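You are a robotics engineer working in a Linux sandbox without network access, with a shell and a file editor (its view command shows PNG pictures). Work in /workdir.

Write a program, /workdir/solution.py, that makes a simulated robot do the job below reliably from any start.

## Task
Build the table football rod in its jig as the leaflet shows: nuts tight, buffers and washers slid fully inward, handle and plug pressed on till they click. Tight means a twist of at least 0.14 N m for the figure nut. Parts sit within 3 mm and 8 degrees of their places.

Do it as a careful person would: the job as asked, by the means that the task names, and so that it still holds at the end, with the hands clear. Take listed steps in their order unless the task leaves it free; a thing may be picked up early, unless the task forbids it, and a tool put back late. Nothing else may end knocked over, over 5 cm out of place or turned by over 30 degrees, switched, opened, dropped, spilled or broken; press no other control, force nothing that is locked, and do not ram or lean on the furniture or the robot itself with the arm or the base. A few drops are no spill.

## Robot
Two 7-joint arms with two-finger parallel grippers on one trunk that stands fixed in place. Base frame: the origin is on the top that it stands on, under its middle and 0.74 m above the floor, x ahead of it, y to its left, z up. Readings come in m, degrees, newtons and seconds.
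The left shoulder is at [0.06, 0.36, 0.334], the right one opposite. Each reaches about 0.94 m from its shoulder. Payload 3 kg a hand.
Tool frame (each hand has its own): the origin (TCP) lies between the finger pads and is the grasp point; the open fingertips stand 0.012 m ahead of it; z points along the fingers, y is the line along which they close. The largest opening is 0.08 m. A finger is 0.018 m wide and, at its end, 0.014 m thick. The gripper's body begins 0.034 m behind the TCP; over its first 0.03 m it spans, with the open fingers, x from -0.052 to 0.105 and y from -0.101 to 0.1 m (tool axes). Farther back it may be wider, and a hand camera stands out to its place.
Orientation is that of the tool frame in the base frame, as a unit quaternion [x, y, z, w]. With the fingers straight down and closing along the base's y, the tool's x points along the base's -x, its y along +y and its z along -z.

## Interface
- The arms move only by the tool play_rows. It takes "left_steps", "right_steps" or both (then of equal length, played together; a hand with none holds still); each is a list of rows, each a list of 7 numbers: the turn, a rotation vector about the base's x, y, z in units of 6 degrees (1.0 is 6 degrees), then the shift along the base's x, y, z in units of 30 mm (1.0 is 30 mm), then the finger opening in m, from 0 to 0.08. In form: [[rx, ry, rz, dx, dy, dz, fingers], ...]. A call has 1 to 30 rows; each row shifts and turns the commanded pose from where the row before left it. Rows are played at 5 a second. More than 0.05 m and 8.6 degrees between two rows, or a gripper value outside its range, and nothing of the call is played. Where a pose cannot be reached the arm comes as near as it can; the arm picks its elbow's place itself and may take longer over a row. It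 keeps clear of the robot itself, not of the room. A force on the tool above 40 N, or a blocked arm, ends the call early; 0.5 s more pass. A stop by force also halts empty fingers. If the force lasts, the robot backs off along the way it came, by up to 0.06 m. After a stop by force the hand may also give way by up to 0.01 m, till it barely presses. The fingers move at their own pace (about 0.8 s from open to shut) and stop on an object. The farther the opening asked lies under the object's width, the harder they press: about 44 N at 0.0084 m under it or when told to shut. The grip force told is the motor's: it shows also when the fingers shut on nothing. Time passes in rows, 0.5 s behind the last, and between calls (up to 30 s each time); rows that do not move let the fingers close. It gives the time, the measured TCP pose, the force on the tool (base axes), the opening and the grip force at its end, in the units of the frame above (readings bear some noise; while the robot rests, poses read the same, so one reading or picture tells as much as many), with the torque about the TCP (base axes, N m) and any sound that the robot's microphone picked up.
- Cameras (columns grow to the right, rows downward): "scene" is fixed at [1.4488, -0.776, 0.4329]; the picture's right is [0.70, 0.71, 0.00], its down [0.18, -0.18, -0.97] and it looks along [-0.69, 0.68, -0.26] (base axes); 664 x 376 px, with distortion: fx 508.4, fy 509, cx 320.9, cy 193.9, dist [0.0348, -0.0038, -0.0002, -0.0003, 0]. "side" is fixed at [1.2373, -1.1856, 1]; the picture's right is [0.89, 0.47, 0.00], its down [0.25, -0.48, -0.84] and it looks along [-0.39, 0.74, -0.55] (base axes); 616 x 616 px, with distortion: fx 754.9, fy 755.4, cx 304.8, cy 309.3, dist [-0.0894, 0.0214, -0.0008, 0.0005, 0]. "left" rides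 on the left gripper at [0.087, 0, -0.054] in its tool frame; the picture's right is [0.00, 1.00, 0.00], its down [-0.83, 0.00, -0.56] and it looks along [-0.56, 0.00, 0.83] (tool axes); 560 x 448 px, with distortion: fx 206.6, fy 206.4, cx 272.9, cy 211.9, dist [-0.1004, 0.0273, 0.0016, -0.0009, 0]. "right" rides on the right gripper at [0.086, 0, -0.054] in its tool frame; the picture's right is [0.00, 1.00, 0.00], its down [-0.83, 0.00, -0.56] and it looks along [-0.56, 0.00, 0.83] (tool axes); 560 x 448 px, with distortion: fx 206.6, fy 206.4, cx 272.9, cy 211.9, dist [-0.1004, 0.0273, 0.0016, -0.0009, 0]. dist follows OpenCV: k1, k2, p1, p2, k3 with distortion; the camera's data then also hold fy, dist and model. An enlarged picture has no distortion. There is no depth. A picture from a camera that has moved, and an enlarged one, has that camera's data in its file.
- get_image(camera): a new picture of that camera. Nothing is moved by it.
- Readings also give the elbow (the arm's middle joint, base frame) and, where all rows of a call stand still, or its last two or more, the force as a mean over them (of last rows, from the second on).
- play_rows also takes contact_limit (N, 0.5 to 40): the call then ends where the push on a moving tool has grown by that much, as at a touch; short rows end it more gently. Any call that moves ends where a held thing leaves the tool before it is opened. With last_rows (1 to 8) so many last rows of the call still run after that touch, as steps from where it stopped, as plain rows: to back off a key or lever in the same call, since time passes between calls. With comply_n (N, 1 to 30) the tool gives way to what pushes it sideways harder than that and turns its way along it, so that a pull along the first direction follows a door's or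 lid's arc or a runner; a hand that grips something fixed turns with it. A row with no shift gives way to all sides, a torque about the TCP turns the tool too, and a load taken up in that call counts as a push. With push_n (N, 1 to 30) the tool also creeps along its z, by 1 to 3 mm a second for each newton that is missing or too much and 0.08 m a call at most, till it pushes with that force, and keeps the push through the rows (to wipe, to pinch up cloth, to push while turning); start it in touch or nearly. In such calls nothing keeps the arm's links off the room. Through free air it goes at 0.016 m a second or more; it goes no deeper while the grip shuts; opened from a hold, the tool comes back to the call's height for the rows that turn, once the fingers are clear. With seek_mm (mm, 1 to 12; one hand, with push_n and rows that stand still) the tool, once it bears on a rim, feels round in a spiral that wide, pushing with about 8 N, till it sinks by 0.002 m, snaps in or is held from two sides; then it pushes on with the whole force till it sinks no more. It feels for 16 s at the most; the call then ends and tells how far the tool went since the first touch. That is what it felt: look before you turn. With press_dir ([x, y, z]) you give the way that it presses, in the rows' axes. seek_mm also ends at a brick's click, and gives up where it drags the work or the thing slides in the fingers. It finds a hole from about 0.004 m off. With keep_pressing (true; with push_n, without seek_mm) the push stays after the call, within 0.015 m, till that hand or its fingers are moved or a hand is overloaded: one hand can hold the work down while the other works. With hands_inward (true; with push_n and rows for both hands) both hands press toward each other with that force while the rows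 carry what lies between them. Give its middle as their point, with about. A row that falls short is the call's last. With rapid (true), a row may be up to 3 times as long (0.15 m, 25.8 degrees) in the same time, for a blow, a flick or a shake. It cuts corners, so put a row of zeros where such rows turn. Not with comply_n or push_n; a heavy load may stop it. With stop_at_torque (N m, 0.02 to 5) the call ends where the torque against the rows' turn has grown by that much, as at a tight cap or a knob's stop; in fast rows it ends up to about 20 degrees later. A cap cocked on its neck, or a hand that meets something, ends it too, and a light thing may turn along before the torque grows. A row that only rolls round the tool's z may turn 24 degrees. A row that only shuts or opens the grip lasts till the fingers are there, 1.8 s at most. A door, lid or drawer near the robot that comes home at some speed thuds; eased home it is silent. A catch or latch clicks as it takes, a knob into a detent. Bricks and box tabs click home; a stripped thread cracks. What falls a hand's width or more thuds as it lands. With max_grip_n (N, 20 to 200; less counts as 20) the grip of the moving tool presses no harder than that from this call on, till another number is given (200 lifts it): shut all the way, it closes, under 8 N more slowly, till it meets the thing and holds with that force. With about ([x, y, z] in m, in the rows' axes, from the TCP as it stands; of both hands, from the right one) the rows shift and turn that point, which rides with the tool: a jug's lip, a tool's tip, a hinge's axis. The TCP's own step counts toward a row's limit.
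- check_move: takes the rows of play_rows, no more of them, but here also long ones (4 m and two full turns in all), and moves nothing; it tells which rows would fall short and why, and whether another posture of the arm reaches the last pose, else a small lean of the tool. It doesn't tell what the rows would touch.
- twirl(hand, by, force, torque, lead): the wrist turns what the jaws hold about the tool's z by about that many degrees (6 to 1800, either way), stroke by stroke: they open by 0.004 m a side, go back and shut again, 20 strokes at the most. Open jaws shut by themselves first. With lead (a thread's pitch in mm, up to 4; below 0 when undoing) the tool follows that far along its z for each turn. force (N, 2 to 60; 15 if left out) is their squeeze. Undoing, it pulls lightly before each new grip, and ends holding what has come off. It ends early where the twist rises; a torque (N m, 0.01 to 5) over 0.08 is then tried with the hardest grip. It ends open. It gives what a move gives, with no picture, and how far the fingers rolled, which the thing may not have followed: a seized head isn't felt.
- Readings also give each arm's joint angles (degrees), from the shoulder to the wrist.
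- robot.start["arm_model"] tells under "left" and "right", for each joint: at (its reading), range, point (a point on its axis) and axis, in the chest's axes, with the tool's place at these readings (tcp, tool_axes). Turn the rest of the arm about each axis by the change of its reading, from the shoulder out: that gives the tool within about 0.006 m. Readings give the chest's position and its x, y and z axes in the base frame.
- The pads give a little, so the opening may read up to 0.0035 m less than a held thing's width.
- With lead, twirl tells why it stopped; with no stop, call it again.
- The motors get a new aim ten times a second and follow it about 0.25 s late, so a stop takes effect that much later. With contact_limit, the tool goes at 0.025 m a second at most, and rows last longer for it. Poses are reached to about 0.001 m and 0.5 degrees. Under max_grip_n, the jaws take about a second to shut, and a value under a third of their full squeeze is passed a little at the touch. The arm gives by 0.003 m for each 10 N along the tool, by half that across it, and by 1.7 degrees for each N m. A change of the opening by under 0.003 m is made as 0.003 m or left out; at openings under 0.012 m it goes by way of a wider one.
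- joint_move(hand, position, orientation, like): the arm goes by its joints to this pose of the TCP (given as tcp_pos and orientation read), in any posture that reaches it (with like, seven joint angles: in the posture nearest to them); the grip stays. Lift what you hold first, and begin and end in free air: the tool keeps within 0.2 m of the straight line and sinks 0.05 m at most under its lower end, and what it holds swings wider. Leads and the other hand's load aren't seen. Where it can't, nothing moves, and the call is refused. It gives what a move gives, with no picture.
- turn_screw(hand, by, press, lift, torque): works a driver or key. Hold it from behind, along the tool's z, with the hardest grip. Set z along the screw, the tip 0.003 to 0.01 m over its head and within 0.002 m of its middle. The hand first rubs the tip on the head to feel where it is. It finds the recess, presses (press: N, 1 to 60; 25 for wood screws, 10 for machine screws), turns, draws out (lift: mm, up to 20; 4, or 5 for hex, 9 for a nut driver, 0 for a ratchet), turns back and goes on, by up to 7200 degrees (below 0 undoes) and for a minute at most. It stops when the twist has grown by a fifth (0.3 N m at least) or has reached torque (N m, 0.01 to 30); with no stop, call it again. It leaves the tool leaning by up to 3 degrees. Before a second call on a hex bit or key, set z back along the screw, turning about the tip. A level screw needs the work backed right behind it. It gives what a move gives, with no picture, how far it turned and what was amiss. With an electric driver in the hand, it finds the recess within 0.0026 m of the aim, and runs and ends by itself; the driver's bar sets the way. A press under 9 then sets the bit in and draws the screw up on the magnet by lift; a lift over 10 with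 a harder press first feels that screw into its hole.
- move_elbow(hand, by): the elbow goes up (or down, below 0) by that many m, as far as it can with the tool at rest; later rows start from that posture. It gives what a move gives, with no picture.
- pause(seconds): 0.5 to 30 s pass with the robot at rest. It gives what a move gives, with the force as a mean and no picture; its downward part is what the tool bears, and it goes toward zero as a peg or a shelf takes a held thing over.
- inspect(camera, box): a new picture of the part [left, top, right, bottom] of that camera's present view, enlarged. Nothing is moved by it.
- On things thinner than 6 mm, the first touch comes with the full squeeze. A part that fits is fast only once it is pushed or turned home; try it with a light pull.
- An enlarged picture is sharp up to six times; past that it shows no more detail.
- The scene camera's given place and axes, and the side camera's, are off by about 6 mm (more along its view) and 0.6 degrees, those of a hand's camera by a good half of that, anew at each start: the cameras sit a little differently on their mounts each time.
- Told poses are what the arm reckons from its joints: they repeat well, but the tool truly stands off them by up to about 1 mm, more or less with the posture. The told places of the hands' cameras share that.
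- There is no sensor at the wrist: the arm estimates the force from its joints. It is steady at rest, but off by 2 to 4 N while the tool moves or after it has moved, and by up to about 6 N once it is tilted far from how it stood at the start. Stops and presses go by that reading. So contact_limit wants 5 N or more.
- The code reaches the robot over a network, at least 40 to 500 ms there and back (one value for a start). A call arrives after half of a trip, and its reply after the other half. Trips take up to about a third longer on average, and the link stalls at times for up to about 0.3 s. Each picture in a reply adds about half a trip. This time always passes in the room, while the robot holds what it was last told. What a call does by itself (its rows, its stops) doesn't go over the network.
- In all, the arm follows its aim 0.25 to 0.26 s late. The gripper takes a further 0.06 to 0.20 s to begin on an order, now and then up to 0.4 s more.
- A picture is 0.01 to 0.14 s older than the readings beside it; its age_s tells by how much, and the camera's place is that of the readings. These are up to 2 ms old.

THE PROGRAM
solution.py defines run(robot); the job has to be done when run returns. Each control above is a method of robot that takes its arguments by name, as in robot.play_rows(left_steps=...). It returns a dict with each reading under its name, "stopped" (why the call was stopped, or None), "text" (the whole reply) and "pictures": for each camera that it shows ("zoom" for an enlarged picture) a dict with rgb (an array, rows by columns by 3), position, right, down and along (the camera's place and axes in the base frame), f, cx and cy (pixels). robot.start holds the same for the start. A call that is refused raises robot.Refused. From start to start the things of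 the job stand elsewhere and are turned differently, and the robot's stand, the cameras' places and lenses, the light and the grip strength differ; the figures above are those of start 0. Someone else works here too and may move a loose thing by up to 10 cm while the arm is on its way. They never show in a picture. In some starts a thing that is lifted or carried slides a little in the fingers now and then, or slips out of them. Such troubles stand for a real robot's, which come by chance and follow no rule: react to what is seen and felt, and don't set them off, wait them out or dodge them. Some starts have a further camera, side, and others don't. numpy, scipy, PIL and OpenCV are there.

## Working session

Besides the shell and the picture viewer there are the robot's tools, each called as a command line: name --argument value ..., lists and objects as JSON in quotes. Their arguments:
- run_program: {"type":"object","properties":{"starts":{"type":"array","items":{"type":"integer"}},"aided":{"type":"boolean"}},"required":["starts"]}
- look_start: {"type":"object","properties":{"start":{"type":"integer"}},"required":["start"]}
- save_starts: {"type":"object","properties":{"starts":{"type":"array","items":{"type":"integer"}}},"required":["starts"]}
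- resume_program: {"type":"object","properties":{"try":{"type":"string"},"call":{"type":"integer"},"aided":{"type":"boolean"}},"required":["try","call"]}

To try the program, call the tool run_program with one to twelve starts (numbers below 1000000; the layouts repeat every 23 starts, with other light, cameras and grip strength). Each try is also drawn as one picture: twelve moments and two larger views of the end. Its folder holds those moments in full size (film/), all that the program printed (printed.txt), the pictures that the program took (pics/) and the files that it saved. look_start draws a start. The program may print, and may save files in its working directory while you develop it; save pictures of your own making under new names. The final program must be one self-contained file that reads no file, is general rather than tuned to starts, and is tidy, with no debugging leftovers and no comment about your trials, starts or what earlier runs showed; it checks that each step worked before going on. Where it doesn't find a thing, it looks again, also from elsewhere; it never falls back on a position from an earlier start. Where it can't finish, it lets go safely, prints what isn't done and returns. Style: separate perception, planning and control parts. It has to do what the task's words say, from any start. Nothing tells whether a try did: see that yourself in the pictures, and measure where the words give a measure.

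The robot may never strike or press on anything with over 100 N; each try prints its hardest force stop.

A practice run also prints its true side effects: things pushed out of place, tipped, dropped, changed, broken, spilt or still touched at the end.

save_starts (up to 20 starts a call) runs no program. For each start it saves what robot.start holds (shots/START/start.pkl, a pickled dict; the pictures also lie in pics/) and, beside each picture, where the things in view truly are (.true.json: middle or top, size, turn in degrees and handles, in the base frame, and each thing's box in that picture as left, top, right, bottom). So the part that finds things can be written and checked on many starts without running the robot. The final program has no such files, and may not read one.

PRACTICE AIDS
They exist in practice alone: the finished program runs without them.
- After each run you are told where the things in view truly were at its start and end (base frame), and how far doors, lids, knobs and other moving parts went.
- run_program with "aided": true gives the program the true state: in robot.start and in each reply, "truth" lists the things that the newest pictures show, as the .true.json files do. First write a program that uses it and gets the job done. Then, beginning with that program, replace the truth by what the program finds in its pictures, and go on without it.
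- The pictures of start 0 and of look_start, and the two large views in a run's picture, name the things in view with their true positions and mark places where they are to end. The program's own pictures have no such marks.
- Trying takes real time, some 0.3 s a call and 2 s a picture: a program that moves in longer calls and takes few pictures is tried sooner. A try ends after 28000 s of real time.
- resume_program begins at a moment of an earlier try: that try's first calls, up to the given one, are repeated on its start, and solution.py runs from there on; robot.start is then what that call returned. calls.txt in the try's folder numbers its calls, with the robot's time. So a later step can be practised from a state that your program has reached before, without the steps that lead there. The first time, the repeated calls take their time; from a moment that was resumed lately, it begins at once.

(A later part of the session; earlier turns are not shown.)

```bash
cd /workdir; ls; cat build.sh; cat src/a_model.py
```

```text
a0.png
a1.png
a2.png
a3.png
a4.png
a5.png
a6.png
a7.png
build.sh
dev
m.png
m2.png
m2_mount.npy
m3.png
m_mount.npy
mont.py
mounts.npy
pics
runs
shots
solution.py
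src
start0
truth.py
#!/bin/bash
# build.sh [dev-main]  : with an argument, a development build
cd /workdir
if [ -n "$1" ]; then cat src/[a-y]_*.py src/z_debug.py "$@" > solution.py; else cat src/[a-y]_*.py > solution.py; fi
python3 -c "import ast;ast.parse(open('solution.py').read())"
"""Builds the table football rod in its jig, in the order of the leaflet.

Parts of this file:
  geometry    rigid transforms and the shapes of the parts and of the hand
  perception  finding parts in the hand cameras' pictures, camera calibration
  planning    grasps, viewpoints and free places
  control     moving the arms and fingers
  task        the leaflet's steps, each with its check

Lengths are in metres and angles in degrees; shapes are drawn in millimetres.
"""
import itertools
from dataclasses import dataclass, field

import cv2
import numpy as np
from scipy.spatial.transform import Rotation

MM = 0.001


class Trouble(Exception):
    """A step did not work."""


# ============================================================================
# Geometry
# ============================================================================

def shift(x=0.0, y=0.0, z=0.0):
    pose = np.eye(4)
    pose[:3, 3] = x, y, z
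    return pose


def turn(x=0.0, y=0.0, z=0.0):
    pose = np.eye(4)
    pose[:3, :3] = Rotation.from_rotvec([x, y, z], degrees=True).as_matrix()
    return pose


def twist(six):
    return shift(*six[:3]) @ turn(*six[3:6])


def inverse(pose):
    return np.linalg.inv(pose)


def apply(pose, points):
    return np.asarray(points) @ pose[:3, :3].T + pose[:3, 3]


def origin(pose):
    return pose[:3, 3].copy()


def moved(pose, by):
    """The pose shifted along the base's axes."""
    return shift(*by) @ pose


def raised(pose, by):
    return shift(z=by) @ pose


def at_height(pose, z):
    return raised(pose, z - pose[2, 3])


def rotation_vector(pose):
    return Rotation.from_matrix(pose[:3, :3]).as_rotvec(degrees=True)


def difference(pose, reference):
    """Shift and turn that lead from the reference to the pose, in the base's axes."""
    return np.r_[origin(pose) - origin(reference), rotation_vector(pose @ inverse(reference))]


def heading(pose):
    """Turn about the vertical of a pose whose z axis points roughly up."""
    return np.degrees(np.arctan2(pose[1, 0] - pose[0, 1], pose[0, 0] + pose[1, 1]))


def levelled(pose):
    return shift(*origin(pose)) @ turn(z=heading(pose))


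def wrapped(angle, middle=0.0):
    return (angle - middle + 180.0) % 360.0 - 180.0 + middle


def length(vector):
    return float(np.linalg.norm(vector))


FINGERS_DOWN = turn(y=180)


def tool_down(position, yaw=0.0):
    return shift(*position) @ turn(z=yaw) @ FINGERS_DOWN


def tool_yaw(tool):
    return heading(tool @ FINGERS_DOWN)


def box(xs, ys, zs, rounding=0.3):
    low, high = np.sort([xs, ys, zs], axis=1).T
    octant = np.array([v for v in itertools.product(range(4), repeat=3) if sum(v) == 3], float)
    octant /= np.linalg.norm(octant, axis=1, keepdims=True)
    signs = np.array(list(itertools.product((-1, 1), repeat=3)))
    corners = signs[:, None] * ((high - low) / 2 - rounding + rounding * octant)
    return ((low + high) / 2 + corners).reshape(-1, 3) * MM


def lathe(profile, axis="z", at=(0, 0, 0), sides=48):
    """Body of revolution from (radius, place along the axis) pairs."""
    angles = np.arange(sides) * 2 * np.pi / sides
    rings = np.vstack([np.c_[r * np.cos(angles), r * np.sin(angles), np.full(sides, h)] for r, h in profile])
    return (np.roll(rings, "zxy".index(axis), axis=1) + at) * MM


def cylinder(radius, start, end, axis="z", chamfer=0.6, at=(0, 0, 0)):
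    return lathe([(radius - chamfer, start), (radius, start + chamfer),
                  (radius, end - chamfer), (radius - chamfer, end)], axis, at)


@dataclass
class Piece:
    """A convex piece of a shape.

    cue names the colour by which its outline shows; without one it only hides
    other outlines. With a normal it is a mark on a face, such as a hole.
    """
    points: np.ndarray
    cue: str = None
    normal: tuple = None


# A figure's half has its origin on the stud's axis in the joint face, x toward
# the feet and z along the stud. Round parts for the rod have their axis along y.

def figure_half(side):
    return [Piece(box((-20, 22), (-14.95, 14.95), (0, 14 * side), 3.0), "red"),
            Piece(box((-39.9, -20), (-8.9, 8.9), (0, 10 * side), 3.8), "red"),
            Piece(box((22, 34), (-8.5, 8.5), (0, 8.5 * side), 0.8)),
            Piece(box((34, 60.2), (-6.9, 6.9), (0, 5.5 * side), 1.2), "red"),
            Piece(box((60.2, 74.9), (-11.9, 11.9), (0, 7.4 * side), 1.5), "dark"),
            Piece(lathe([(7.5, -15.5), (7.5, 15.5)], "y", sides=12))]


def nest_shape():
    pieces = [Piece(box((-24.45, 24.45), (-18.45, 18.45), (-19.8, 0)), "wood")]
    for sx, sy in itertools.product((-1, 1), repeat=2):
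        pieces += [Piece(box((24.45 * sx, 13.55 * sx), (18.45 * sy, 15.5 * sy), (-1, 7)), "wood"),
                   Piece(box((24.45 * sx, 21.5 * sx), (15.5 * sy, 8.9 * sy), (-1, 7)), "wood")]
    return pieces


def hand_shape(gap):
    """Fingers and body in the tool frame, a little oversize."""
    half = gap / MM / 2
    pieces = [Piece(box((-33, 33), (-101, 101), (-90, -33)))]
    for side in (-1, 1):
        tip = box((-9.3, 9.3), (side * (half - 0.3), side * (half + 15)), (-8, 12.3))
        wrist = box((-11, 11), (side * (half + 6), side * (half + 36)), (-34, -30))
        neck = box((-9.3, 9.3), (side * (half + 3), side * (half + 16)), (-8, -4))
        pieces += [Piece(tip), Piece(np.vstack([neck, wrist]))]
    return pieces


NEST = nest_shape()
NEST_PITCH = 150 * MM
NEST_ABOVE_MAT = 32 * MM
HALF_THICKNESS = 14 * MM
STUD_TIP = 24 * MM
SEAT_IN_NEST = shift(-1 * MM, 0, HALF_THICKNESS)
```

```bash
cd /workdir; cat src/b_perception.py; cat src/d_control.py; cat src/z_debug.py; cat dev/t1.py
```

```text
# ============================================================================
# Perception
# ============================================================================

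CUES = {"red": (1, -1, 0), "wood": (1, 0, -1), "brass": (0.5, 0.5, -1),
        "dark": (-0.33, -0.33, -0.33), "white": (1.5, -2, 1), "hole": (-1, 0, 0)}


class View:
    """A picture of a hand camera, with the tool's pose and the camera's mount."""

    def __init__(self, picture, tool, mount, gap):
        self.rgb = picture["rgb"]
        self.focal = np.array([picture["f"], picture.get("fy", picture["f"])])
        self.middle = np.array([picture["cx"], picture["cy"]])
        self.dist = np.array(picture.get("dist", np.zeros(5)), float)
        self.tool, self.mount, self.gap = tool, mount, gap
        self._cues = {}

    @property
    def camera(self):
        return self.tool @ self.mount

    @property
    def size(self):
        return np.array(self.rgb.shape[1::-1])

    def pixels(self, local):
        """Pixels of points given in the camera's frame."""
        depth = np.maximum(local[:, 2], 0.005)
        x, y = np.clip(local[:, 0] / depth, -3, 3), np.clip(local[:, 1] / depth, -3, 3)
        k1, k2, p1, p2, k3 = self.dist
        r2 = x * x + y * y
        radial = 1 + r2 * (k1 + r2 * (k2 + r2 * k3))
        bent = np.c_[x * radial + 2 * p1 * x * y + p2 * (r2 + 2 * x * x),
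                     y * radial + p1 * (r2 + 2 * y * y) + 2 * p2 * x * y]
        return bent * self.focal + self.middle

    def project(self, points):
        return self.pixels(apply(inverse(self.camera), np.atleast_2d(points)))

    def cue(self, name):
        if name not in self._cues:
            mixed = self.rgb.astype(np.float32) @ np.array(CUES[name], np.float32)
            self._cues[name] = cv2.GaussianBlur(mixed, (0, 0), 1.0)
        return self._cues[name]

    def hand_outlines(self):
        to_camera = inverse(self.mount)
        return [hull(self.pixels(apply(to_camera, piece.points)))[1] for piece in hand_shape(self.gap)]


def sample(image, pixels):
    pixels = pixels.astype(np.float32)
    return cv2.remap(image, pixels[..., 0], pixels[..., 1], cv2.INTER_LINEAR, borderMode=cv2.BORDER_REPLICATE)


def hull(pixels):
    index = cv2.convexHull(pixels.astype(np.float32), returnPoints=False)[:, 0]
    return index, pixels[index]


def depth_inside(polygon, pixels):
    """How far pixels lie inside a convex polygon; negative outside."""
    edges = np.roll(polygon, -1, axis=0) - polygon
    sizes = np.linalg.norm(edges, axis=1)
    real = sizes > 1e-6
    if not real.any():
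        return np.full(len(pixels), -np.inf)
    outward = np.c_[edges[real, 1], -edges[real, 0]] / sizes[real, None]
    return -(pixels @ outward.T - (polygon[real] * outward).sum(axis=1)).max(axis=1)


def outline(view, shape, to_camera, spacing=4.0):
    """Points on the shape's visible outline, as (cue, points in its frame, outward normals)."""
    local = [apply(to_camera, piece.points) for piece in shape]
    hulls = [hull(view.pixels(points)) for points in local]
    hand = view.hand_outlines()
    found = []
    for piece, points, (index, polygon) in zip(shape, local, hulls):
        if piece.cue is None:
            continue
        if piece.normal is not None:
            sight = points.mean(axis=0)
            if (to_camera[:3, :3] @ piece.normal) @ sight > -0.2 * length(sight):
                continue
        edges = np.roll(polygon, -1, axis=0) - polygon
        sizes = np.linalg.norm(edges, axis=1)
        run = np.r_[0, np.cumsum(sizes)]
        along = np.arange(spacing / 2, run[-1], max(spacing, run[-1] / 1000))
        k = np.searchsorted(run, along, side="right") - 1
        part = (along - run[k]) / sizes[k]
        pixels = polygon[k] + edges[k] * part[:, None]
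        normals = np.c_[edges[k, 1], -edges[k, 0]] / sizes[k, None]
        seen = ((pixels > 4) & (pixels < view.size - 5)).all(axis=1)
        covers = hand + [h[1] for other, h in zip(shape, hulls)
                         if other is not piece and other.normal is None and piece.normal is None]
        for cover in covers:
            seen &= depth_inside(cover, pixels + 3 * normals) < -1.5
        a, b = index[k][seen], np.roll(index, -1)[k][seen]
        part = part[seen] * points[a, 2] / (part[seen] * points[a, 2] + (1 - part[seen]) * points[b, 2])
        if len(a):
            on_part = piece.points[a] + (piece.points[b] - piece.points[a]) * part[:, None]
            found.append((piece.cue, on_part, normals[seen]))
    return found


def find_edges(image, pixels, normals, reach):
    """Along each normal, the offset of the cue's steepest drop, and whether there is one."""
    steps = np.arange(-reach - 1, reach + 1.01, 0.5)
    profile = sample(image, pixels[:, None] + normals[:, None] * steps[:, None])
    drop, steps = (profile[:, :-4] - profile[:, 4:]) / 2, steps[2:-2]
    rows = np.arange(len(pixels))
    best = np.clip(np.argmax(drop * (1 - 0.4 * (steps / reach) ** 2), axis=1), 1, len(steps) - 2)
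    for _ in range(3):
        uphill = (drop[rows, best + 1] > drop[rows, best]).astype(int) - (drop[rows, best - 1] > drop[rows, best])
        best = np.clip(best + uphill, 1, len(steps) - 2)
    before, peak, after = drop[rows, best - 1], drop[rows, best], drop[rows, best + 1]
    offset = steps[best] + 0.25 * (before - after) / np.minimum(before - 2 * peak + after, -1e-6)
    return offset, (peak > 1.2) & (peak >= before) & (peak >= after)


def edge_matches(view, shape, to_camera, reach):
    """Outline points, their normals and the edges found for them; also how many were sought."""
    matches, sought = [(np.zeros((0, 3)), np.zeros((0, 2)), np.zeros((0, 2)))], 0
    for cue, points, normals in outline(view, shape, to_camera):
        pixels = view.pixels(apply(to_camera, points))
        offset, found = find_edges(view.cue(cue), pixels, normals, reach)
        matches.append((points[found], normals[found], (pixels + normals * offset[:, None])[found]))
        sought += len(points)
    return [np.concatenate(column) for column in zip(*matches)], sought


def shifted_matches(view, shape, to_camera, radius):
    """Matches from sliding the whole outline over the picture to where it fits best."""
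    groups = outline(view, shape, to_camera, spacing=8.0)
    if not groups:
        return np.zeros((0, 3)), np.zeros((0, 2)), np.zeros((0, 2))
    sight = to_camera[:3, :3] @ np.vstack([g[1] for g in groups]).mean(axis=0) + origin(to_camera)
    reach = min(radius * view.focal[0] / max(sight[2], 0.02), 140.0)
    stride = max(1.5, reach / 30)
    grid = np.arange(-reach, reach + stride, stride)
    slides = np.stack(np.meshgrid(grid, grid), axis=-1).reshape(-1, 2)
    score = -0.02 * sum(len(g[1]) for g in groups) * (slides ** 2).sum(axis=1) / reach ** 2
    for cue, points, normals in groups:
        pixels = view.pixels(apply(to_camera, points))[:, None] + slides
        across = (1.0 + stride) * normals[:, None]
        score += np.tanh((sample(view.cue(cue), pixels - across) - sample(view.cue(cue), pixels + across)) / 15).sum(0)
    points, normals = (np.vstack([g[k] for g in groups]) for k in (1, 2))
    return points, normals, view.pixels(apply(to_camera, points)) + slides[np.argmax(score)]


def align(views, shape, place, spread, search, reaches=(12, 8, 5, 3, 3)):
    """Fits parameters so that the shape's outline lies on the edges in all views.

    place(x, k) gives the shape's pose in camera k; x is expected within spread of zero.
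    Returns x and, for each view, the share of the outline that met an edge.
    """
    spread = np.asarray(spread, float)
    x = np.zeros(len(spread))

    def misses(x, matches):
        return [((view.pixels(apply(place(x, k), points)) - edges) * normals).sum(axis=1)
                for k, (view, (points, normals, edges)) in enumerate(zip(views, matches))]

    def improved(x, matches, scale, weight):
        for _ in range(2):
            miss = np.concatenate(misses(x, matches))
            slope = np.array([np.concatenate(misses(x + 1e-3 * step, matches)) - miss
                              for step in np.diag(spread)]).T * 1e3
            change = np.zeros(len(x))
            for _ in range(8):
                trust = weight / (1 + ((miss + slope @ change) / scale) ** 2)
                change = -np.linalg.solve(slope.T @ (slope * trust[:, None]) + np.eye(len(x)),
                                          slope.T @ (trust * miss) + x / spread)
            x = x + change * spread
        return x

    if search:
        x = improved(x, [shifted_matches(view, shape, place(x, k), search) for k, view in enumerate(views)], 50, 0.02)
    for reach in reaches:
        matches, sought = zip(*(edge_matches(view, shape, place(x, k), reach) for k, view in enumerate(views)))
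        x = improved(x, matches, max(reach / 4, 0.7), 0.1)
    shares = [(np.abs(miss) < 1.5).sum() / max(count, 20) for miss, count in zip(misses(x, matches), sought)]
    return x, shares


def fit_pose(views, shape, guess, spread, search=5 * MM):
    """The pose near the guess at which the shape matches the views, and the share of outline that matches.

    spread gives the guess's uncertainty along and about the shape's own axes.
    """
    cameras = [inverse(view.camera) @ guess for view in views]
    x, shares = align(views, shape, lambda x, k: cameras[k] @ twist(x), spread, search)
    return guess @ twist(x), min(shares)


def calibrate(views, nest):
    """The camera's true mount, and the nest's pose, from views of a nest at different wrist angles."""
    told = views[0].mount
    spread = [5 * MM] * 3 + [0.5] * 3 + [6 * MM] * 3 + [0.1, 0.1, 2.0]

    def place(x, k):
        wobble = x[12 + 3 * k:15 + 3 * k]
        return inverse(shift(*wobble) @ views[k].tool @ told @ twist(x[:6])) @ nest @ twist(x[6:12])

    x, shares = align(views, NEST, place, spread + [0.2 * MM] * 3 * len(views), 16 * MM, (14, 10, 7, 5, 3, 3))
    return told @ twist(x[:6]), nest @ twist(x[6:12]), min(shares)


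# ============================================================================
# Control
# ============================================================================

ROW_SHIFT, ROW_TURN, ROW_GRID, ROWS_PER_CALL = 30 * MM, 6.0, 0.1 * MM, 30
TRAVEL, CARRY, NEAR, CREEP = 40 * MM, 25 * MM, 5 * MM, 1 * MM


class Arm:
    """One arm with its hand camera. Keeps track of the commanded pose, from which the rows count."""

    def __init__(self, robot, name, readings):
        self.robot, self.name, self.readings = robot, name, readings
        self.side = 1 if name == "left" else -1
        self.aim, self.doubt = self.pose, 0.3
        self.opening = self.gap
        self.lens = robot.start["pictures"][name]
        camera = np.eye(4)
        axes = np.c_[self.lens["right"], self.lens["down"], self.lens["along"]]
        camera[:3, :3], camera[:3, 3] = Rotation.from_matrix(axes).as_matrix(), self.lens["position"]
        self.mount = inverse(self.pose) @ camera

    @property
    def pose(self):
        pose = shift(*self.readings[self.name + "_tcp_pos"])
        pose[:3, :3] = Rotation.from_quat(self.readings[self.name + "_orientation"]).as_matrix()
        return pose

    @property
    def gap(self):
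        return self.readings[self.name + "_finger_gap"]

    @property
    def force(self):
        return np.array(self.readings[self.name + "_contact_force"])

    def yaw(self, tool):
        """The tool's yaw, counted within the wrist's range."""
        return wrapped(tool_yaw(tool), -65.0 * self.side)

    def steps_to(self, goal, pace):
        """How many rows the way from the commanded pose to the goal takes."""
        gap = difference(goal, self.aim)
        swing = max(abs(self.yaw(goal) - self.yaw(self.aim)), length(gap[3:]))
        return int(max(1, np.ceil(length(gap[:3]) / pace), np.ceil(swing / min(7.5, 1.0 + 300 * pace))))

    def rows_through(self, poses):
        """Rows that lead the commanded pose through the poses."""
        rows = []
        for pose in poses:
            step = difference(pose, self.aim)
            step = np.r_[np.round(step[:3] / ROW_GRID) * ROW_GRID, np.round(step[3:], 2)]
            self.aim = shift(*(origin(self.aim) + step[:3])) @ turn(*step[3:]) @ shift(*-origin(self.aim)) @ self.aim
            rows.append([*(step[3:] / ROW_TURN).tolist(), *(step[:3] / ROW_SHIFT).tolist(), float(self.opening)])
        return rows

    def rows_to(self, goal, pace, count=None):
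        """Rows along a straight line, with the yaw going the way that the wrist allows."""
        count = count or self.steps_to(goal, pace)
        start, yaws = self.aim, (self.yaw(self.aim), self.yaw(goal))
        leans = [turn(z=-yaw) @ shift(*-origin(pose)) @ pose for yaw, pose in zip(yaws, (start, goal))]
        lean_change = rotation_vector(leans[1] @ inverse(leans[0]))
        return self.rows_through(
            shift(*((1 - t) * origin(start) + t * origin(goal))) @ turn(z=(1 - t) * yaws[0] + t * yaws[1])
            @ turn(*(t * lean_change)) @ leans[0] for t in np.arange(1, count + 1) / count)

    def still_rows(self, count):
        return [[0.0] * 6 + [float(self.opening)]] * count

    def note(self, reply):
        self.readings.update(reply)
        return reply

    def lose_aim(self):
        """After a stop the commanded pose is wherever the robot left it."""
        self.aim, self.doubt = self.pose, 25.0

    def play(self, rows, **limits):
        """Plays the rows; returns why they were stopped, or None."""
        for first in range(0, len(rows), ROWS_PER_CALL):
            steps = {self.name + "_steps": rows[first:first + ROWS_PER_CALL]}
            reply = self.note(self.robot.play_rows(**steps, **limits))
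            if reply["stopped"]:
                self.lose_aim()
                return reply["stopped"]
        return None

    def trust_reading(self):
        """At rest in free air the reading scatters about the commanded pose, so it tells where that is."""
        gain = self.doubt / (self.doubt + 1.0)
        step = gain * difference(self.pose, self.aim)
        self.aim = shift(*(origin(self.aim) + step[:3])) @ turn(*step[3:]) @ shift(*-origin(self.aim)) @ self.aim
        self.doubt = self.doubt * (1 - gain) + 0.02

    def move(self, *goals, pace=TRAVEL, settle=4):
        """Moves through free air."""
        rows = [row for goal in goals for row in self.rows_to(goal, pace)]
        stopped = self.play(rows + self.still_rows(settle))
        if stopped:
            raise Trouble(f"the {self.name} arm was stopped: {stopped}")
        miss = difference(self.pose, self.aim)
        if length(miss[:3]) > 8 * MM or length(miss[3:]) > 3.0:
            self.lose_aim()
            raise Trouble(f"the {self.name} arm fell short of its goal")
        if settle:
            self.trust_reading()

    def picture(self):
        picture = self.robot.get_image(camera=self.name)["pictures"][self.name]
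        return View(picture, self.pose, self.mount, self.gap)

    def close_up(self, points, margin=8):
        """An enlarged picture of the part of the view in which the points lie."""
        whole = View(self.lens, self.pose, self.mount, self.gap)
        pixels = whole.project(points)
        low = np.clip(pixels.min(axis=0) - margin, 0, whole.size - 24)
        high = np.clip(pixels.max(axis=0) + margin, low + 20, whole.size - 1)
        reply = self.robot.inspect(camera=self.name, box=[int(v) for v in (*low, *high)])
        return View(reply["pictures"]["zoom"], self.pose, self.mount, self.gap)


# ---- development only ----
import pickle, time, traceback
np.set_printoptions(suppress=True, precision=2, linewidth=200)
DBG = {"n": 0}
def p6(T): return np.r_[origin(T) * 1e3, Rotation.from_matrix(T[:3, :3]).as_euler("xyz", degrees=True)]
def d6(a, b):
    d = difference(a, b); return np.r_[d[:3] * 1e3, d[3:]]
def save_view(v, tag):
    DBG["n"] += 1
    ok, png = cv2.imencode(".png", v.rgb)
    pickle.dump(dict(png=png, f=v.focal[0], fy=v.focal[1], cx=v.middle[0], cy=v.middle[1], dist=v.dist, tool=v.tool, mount=v.mount, gap=v.gap), open(f"v{DBG['n']:03d}_{tag}.pkl", "wb"))
def load_view(f):
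    d = pickle.load(open(f, "rb")); d["rgb"] = cv2.imdecode(d["png"], 1); return View(d, d["tool"], d["mount"], d["gap"])
def overlay(v, shape, to_camera):
    im = v.rgb[:, :, ::-1].copy()
    for h in v.hand_outlines(): cv2.polylines(im, [np.round(np.clip(h, -3000, 3000)).astype(np.int32)], True, (255, 200, 0), 1)
    for cue, P, N in outline(v, shape, to_camera):
        q = v.pixels(apply(to_camera, P)); o, ok = find_edges(v.cue(cue), q, N, 3)
        for a, g in zip(q, ok & (abs(o) < 1.5)): cv2.circle(im, tuple(np.round(a * 16).astype(int)), 14, (0, 255, 0) if g else (255, 0, 255), -1, cv2.LINE_AA, 4)
    return cv2.resize(im, (560, 448))
_align = align
def align(views, shape, place, spread, search, *a):
    x, shares = _align(views, shape, place, spread, search, *a)
    if DBG.get("draw", True):
        T = [overlay(v, shape, place(x, k)) for k, v in enumerate(views)]
        DBG["f"] = DBG.get("f", 0) + 1
        cv2.putText(T[0], f"fit{DBG['f']} " + " ".join(f"{s:.2f}" for s in shares), (4, 30), 0, .6, (0, 255, 255), 2)
        if len(T) > 3:
            T += [T[0] * 0] * (-len(T) % 3); im = np.vstack([np.hstack(T[i:i + 3]) for i in range(0, len(T), 3)])
        else: im = np.hstack(T)
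        cv2.imwrite(f"fit{DBG['f']:03d}.jpg", im)
    DBG["x"] = x
    return x, shares
_pic, _close = Arm.picture, Arm.close_up
def _p(self):
    v = _pic(self); save_view(v, self.name + "_full"); return v
def _c(self, *a, **k):
    v = _close(self, *a, **k); save_view(v, self.name + "_zoom"); return v
Arm.picture, Arm.close_up = _p, _c
def show(arm, tag=""):
    r = arm.readings; h = arm.name
    print(tag, h, "t", r["t"], origin(arm.pose) * 1e3, "err", d6(arm.pose, arm.aim), "F", arm.force, "T", r[h + "_ft_torque"], "gap", arm.gap, r[h + "_finger_force"], "stop", r["stopped"], [l for l in r["text"].split("\n") if not l.startswith(("left", "right", "chest", "t:"))])
def viewpoint(arm, target, yaw, angle, distance, lean=(0,0)):
    """tool pose from which the target is seen `angle` ahead of the tool's z axis"""
    local = origin(arm.mount) + distance*np.array([-np.sin(np.radians(angle)),0,np.cos(np.radians(angle))])
    return shift(*target)@turn(z=yaw)@FINGERS_DOWN@turn(*lean)@shift(*-local)
def run(robot):
    rd=dict(robot.start); L,R=Arm(robot,'left',rd),Arm(robot,'right',rd)
    for arm,other,y in((R,L,-.155),(L,R,.145)):
        s=arm.side
        other.move(tool_down((.45,.52*other.side,.3)))
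        arm.move(tool_down((.50,.2*s,.30))); arm.picture()
        arm.move(tool_down((.50,.2*s,.30))@turn(y=25)); arm.picture()
        nest=shift(.456,y,.041); V=[]
        for yaw,ang,lean in((80*s,20,(0,0)),(80*s,45,(0,-20)),(0,15,(0,0)),(0,45,(0,0)),(0,45,(0,25)),(0,10,(0,-25)),(-90*s,45,(0,0)),(-90*s,20,(0,0))):
            if yaw==80*s: pass
            g=viewpoint(arm,origin(nest),yaw,ang,.16,lean)
            if g[2,3]<.1: print('low',p6(g)); g=viewpoint(arm,origin(nest),yaw,ang,.2,lean)
            arm.move(g); show(arm)
            V.append(arm.close_up(apply(nest,box((-32,32),(-27,27),(-22,12)))))
        t=time.time(); m,n,sh=calibrate(V,nest); print('cal',p6(m),p6(n),sh,time.time()-t,DBG['x'][12:].reshape(-1,3)*1e3); arm.mount=m
        for v in V: v.mount=m
        for v in V: print('   single',d6(fit_pose([v],NEST,n,[.002]*3+[.05,.05,.5])[0],n))
        y0=-.005+s*.22
        arm.move(tool_down((.42,y0,.16),90*s)); 
        arm.move(tool_down((.39,y0,.13),90*s)@turn(x=10*s*0)); arm.picture()
        arm.close_up(apply(shift(.361,-.005+s*.15,.035),box((-20,20),(-30,30),(-10,10))))
        arm.move(tool_down((.39,s*.32+.0,.13),-90*s)); arm.picture()
        arm.close_up(apply(shift(.361,-.25 if s<0 else .38,.035),box((-20,20),(-30,30),(-10,10))))
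        arm.move(tool_down((.45,.4*s,.25)))
```

```bash
cd /workdir; ls runs; ls runs/013_start0; ls runs/013_start0/pics; cat mont.py; cat truth.py
```

```text
003_start0
004_start1
005_start0
006_start0
007_start0
008_start0
009_start0
010_start0
011_start0
012_start0
013_start0
calls.txt
film
film.png
fit001.jpg
fit002.jpg
fit003.jpg
fit004.jpg
fit005.jpg
fit006.jpg
fit007.jpg
fit008.jpg
fit009.jpg
fit010.jpg
fit011.jpg
fit012.jpg
fit013.jpg
fit014.jpg
fit015.jpg
fit016.jpg
fit017.jpg
fit018.jpg
pics
printed.txt
solution.py
v001_right_full.pkl
v002_right_full.pkl
v003_right_zoom.pkl
v004_right_zoom.pkl
v005_right_zoom.pkl
v006_right_zoom.pkl
v007_right_zoom.pkl
v008_right_zoom.pkl
v009_right_zoom.pkl
v010_right_zoom.pkl
v011_right_full.pkl
v012_right_zoom.pkl
v013_right_full.pkl
v014_right_zoom.pkl
v015_left_full.pkl
v016_left_full.pkl
v017_left_zoom.pkl
v018_left_zoom.pkl
v019_left_zoom.pkl
v020_left_zoom.pkl
v021_left_zoom.pkl
v022_left_zoom.pkl
v023_left_zoom.pkl
v024_left_zoom.pkl
v025_left_full.pkl
v026_left_zoom.pkl
v027_left_full.pkl
v028_left_zoom.pkl
000_left.json
000_left.png
000_right.json
000_right.png
000_scene.json
000_scene.png
000_side.json
000_side.png
004_right.json
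004_right.png
006_right.json
006_right.png
009_zoom.json
009_zoom.png
011_zoom.json
011_zoom.png
014_zoom.json
014_zoom.png
016_zoom.json
016_zoom.png
019_zoom.json
019_zoom.png
021_zoom.json
021_zoom.png
024_zoom.json
024_zoom.png
026_zoom.json
026_zoom.png
030_right.json
030_right.png
031_zoom.json
031_zoom.png
034_right.json
034_right.png
035_zoom.json
035_zoom.png
041_left.json
041_left.png
043_left.json
043_left.png
046_zoom.json
046_zoom.png
048_zoom.json
048_zoom.png
051_zoom.json
051_zoom.png
053_zoom.json
053_zoom.png
056_zoom.json
056_zoom.png
058_zoom.json
058_zoom.png
061_zoom.json
061_zoom.png
063_zoom.json
063_zoom.png
067_left.json
067_left.png
068_zoom.json
068_zoom.png
071_left.json
071_left.png
072_zoom.json
072_zoom.png
import cv2,sys,numpy as np
# usage: mont.py out cols scale files...
out,cols,sc=sys.argv[1],int(sys.argv[2]),float(sys.argv[3])
ims=[]
for f in sys.argv[4:]:
    im=cv2.imread(f); im=cv2.resize(im,None,fx=sc,fy=sc,interpolation=cv2.INTER_CUBIC if sc>1 else cv2.INTER_AREA)
    cv2.putText(im,f.split('/')[-1][:-4],(4,14),0,0.45,(0,255,255),1); ims.append(im)
H=max(i.shape[0] for i in ims);W=max(i.shape[1] for i in ims)
rows=(len(ims)+cols-1)//cols
M=np.zeros((rows*H,cols*W,3),np.uint8)
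for k,i in enumerate(ims): M[k//cols*H:k//cols*H+i.shape[0],k%cols*W:k%cols*W+i.shape[1]]=i
cv2.imwrite(out,M)
import json,glob,pickle,sys
def truth(s):
    T={}
    for f in glob.glob(f'shots/{s}/pics/*.true.json'):
        for t in json.load(open(f))['things']:
            T[(t['name'],tuple(t.get('centre',[])))]=t
    return [T[k] for k in sorted(T)]
if __name__=='__main__':
  for s in map(int,sys.argv[1:]):
    d=pickle.load(open(f'shots/{s}/start.pkl','rb'))
    print('START',s,list(d['pictures']),d['left_tcp_pos'],d['right_tcp_pos'],d['chest position'])
    for t in truth(s):
        print('  ',t['name'],t['centre'],t['size'],t['yaw'],t['tilt'],t['foot_top_z'],{k:v for k,v in t.items() if k not in('name','centre','size','yaw','tilt','foot_top_z','box')} or '')
```

```bash
cd /workdir; P=runs/013_start0/pics; python3 mont.py m.png 2 1.5 $P/004_right.png $P/006_right.png $P/041_left.png $P/043_left.png; python3 mont.py m2.png 4 0.85 $P/030_right.png $P/031_zoom.png $P/034_right.png $P/035_zoom.png $P/067_left.png $P/068_zoom.png $P/071_left.png $P/072_zoom.png; python3 truth.py 0; ls start0 start0/pics
```

```text
START 0 ['scene', 'right', 'left', 'side'] [0.6238, 0.3139, 0.3141] [0.6478, -0.1652, 0.3036] [0.0002, -0.0, 0.3341]
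   figure back [0.62, -0.225, 0.028] [0.03, 0.115, 0.038] 90.0 0 [0.009, 0.047] 
   figure back [0.62, -0.155, 0.028] [0.03, 0.115, 0.038] 90.0 0 [0.009, 0.047] 
   figure back [0.62, -0.085, 0.028] [0.03, 0.115, 0.038] 90.0 0 [0.009, 0.047] 
   figure front [0.434, 0.351, 0.016] [0.03, 0.115, 0.014] -113.0 0 [0.009, 0.023] 
   figure front [0.609, 0.199, 0.016] [0.03, 0.115, 0.014] -155.0 0 [0.009, 0.023] 
   figure front [0.644, 0.301, 0.016] [0.03, 0.115, 0.014] -94.0 0 [0.009, 0.023] 
   figure nut [0.66, 0.01, 0.014] [0.021, 0.021, 0.01] 90.0 0 [0.009, 0.019] 
   figure nut [0.66, 0.06, 0.014] [0.021, 0.021, 0.01] 90.0 0 [0.009, 0.019] 
   figure nut [0.66, 0.11, 0.014] [0.021, 0.021, 0.01] 90.0 0 [0.009, 0.019] 
   football rod [0.361, 0.065, 0.035] [0.014, 0.014, 0.63] 180.0 90 [0.027, 0.043] 
   handle plug [0.596, 0.081, 0.022] [0.027, 0.027, 0.022] -124.0 94 [0.007, 0.037] 
   rod buffer [0.581, 0.445, 0.022] [0.027, 0.027, 0.022] 180.0 90 [0.008, 0.037] 
   rod buffer [0.651, -0.315, 0.022] [0.027, 0.027, 0.022] 180.0 90 [0.008, 0.037] 
   rod handle [0.651, 0.43, 0.025] [0.032, 0.032, 0.1] 180.0 90 [0.008, 0.042] 
   rod washer [0.578, -0.315, 0.022] [0.027, 0.027, 0.004] 0.0 90 [0.007, 0.037] 
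   rod washer [0.578, 0.375, 0.022] [0.027, 0.027, 0.004] 0.0 90 [0.007, 0.037] 
start0:
pics

start0/pics:
000_left.json
000_left.png
000_right.json
000_right.png
000_scene.json
000_scene.png
000_side.json
000_side.png
```

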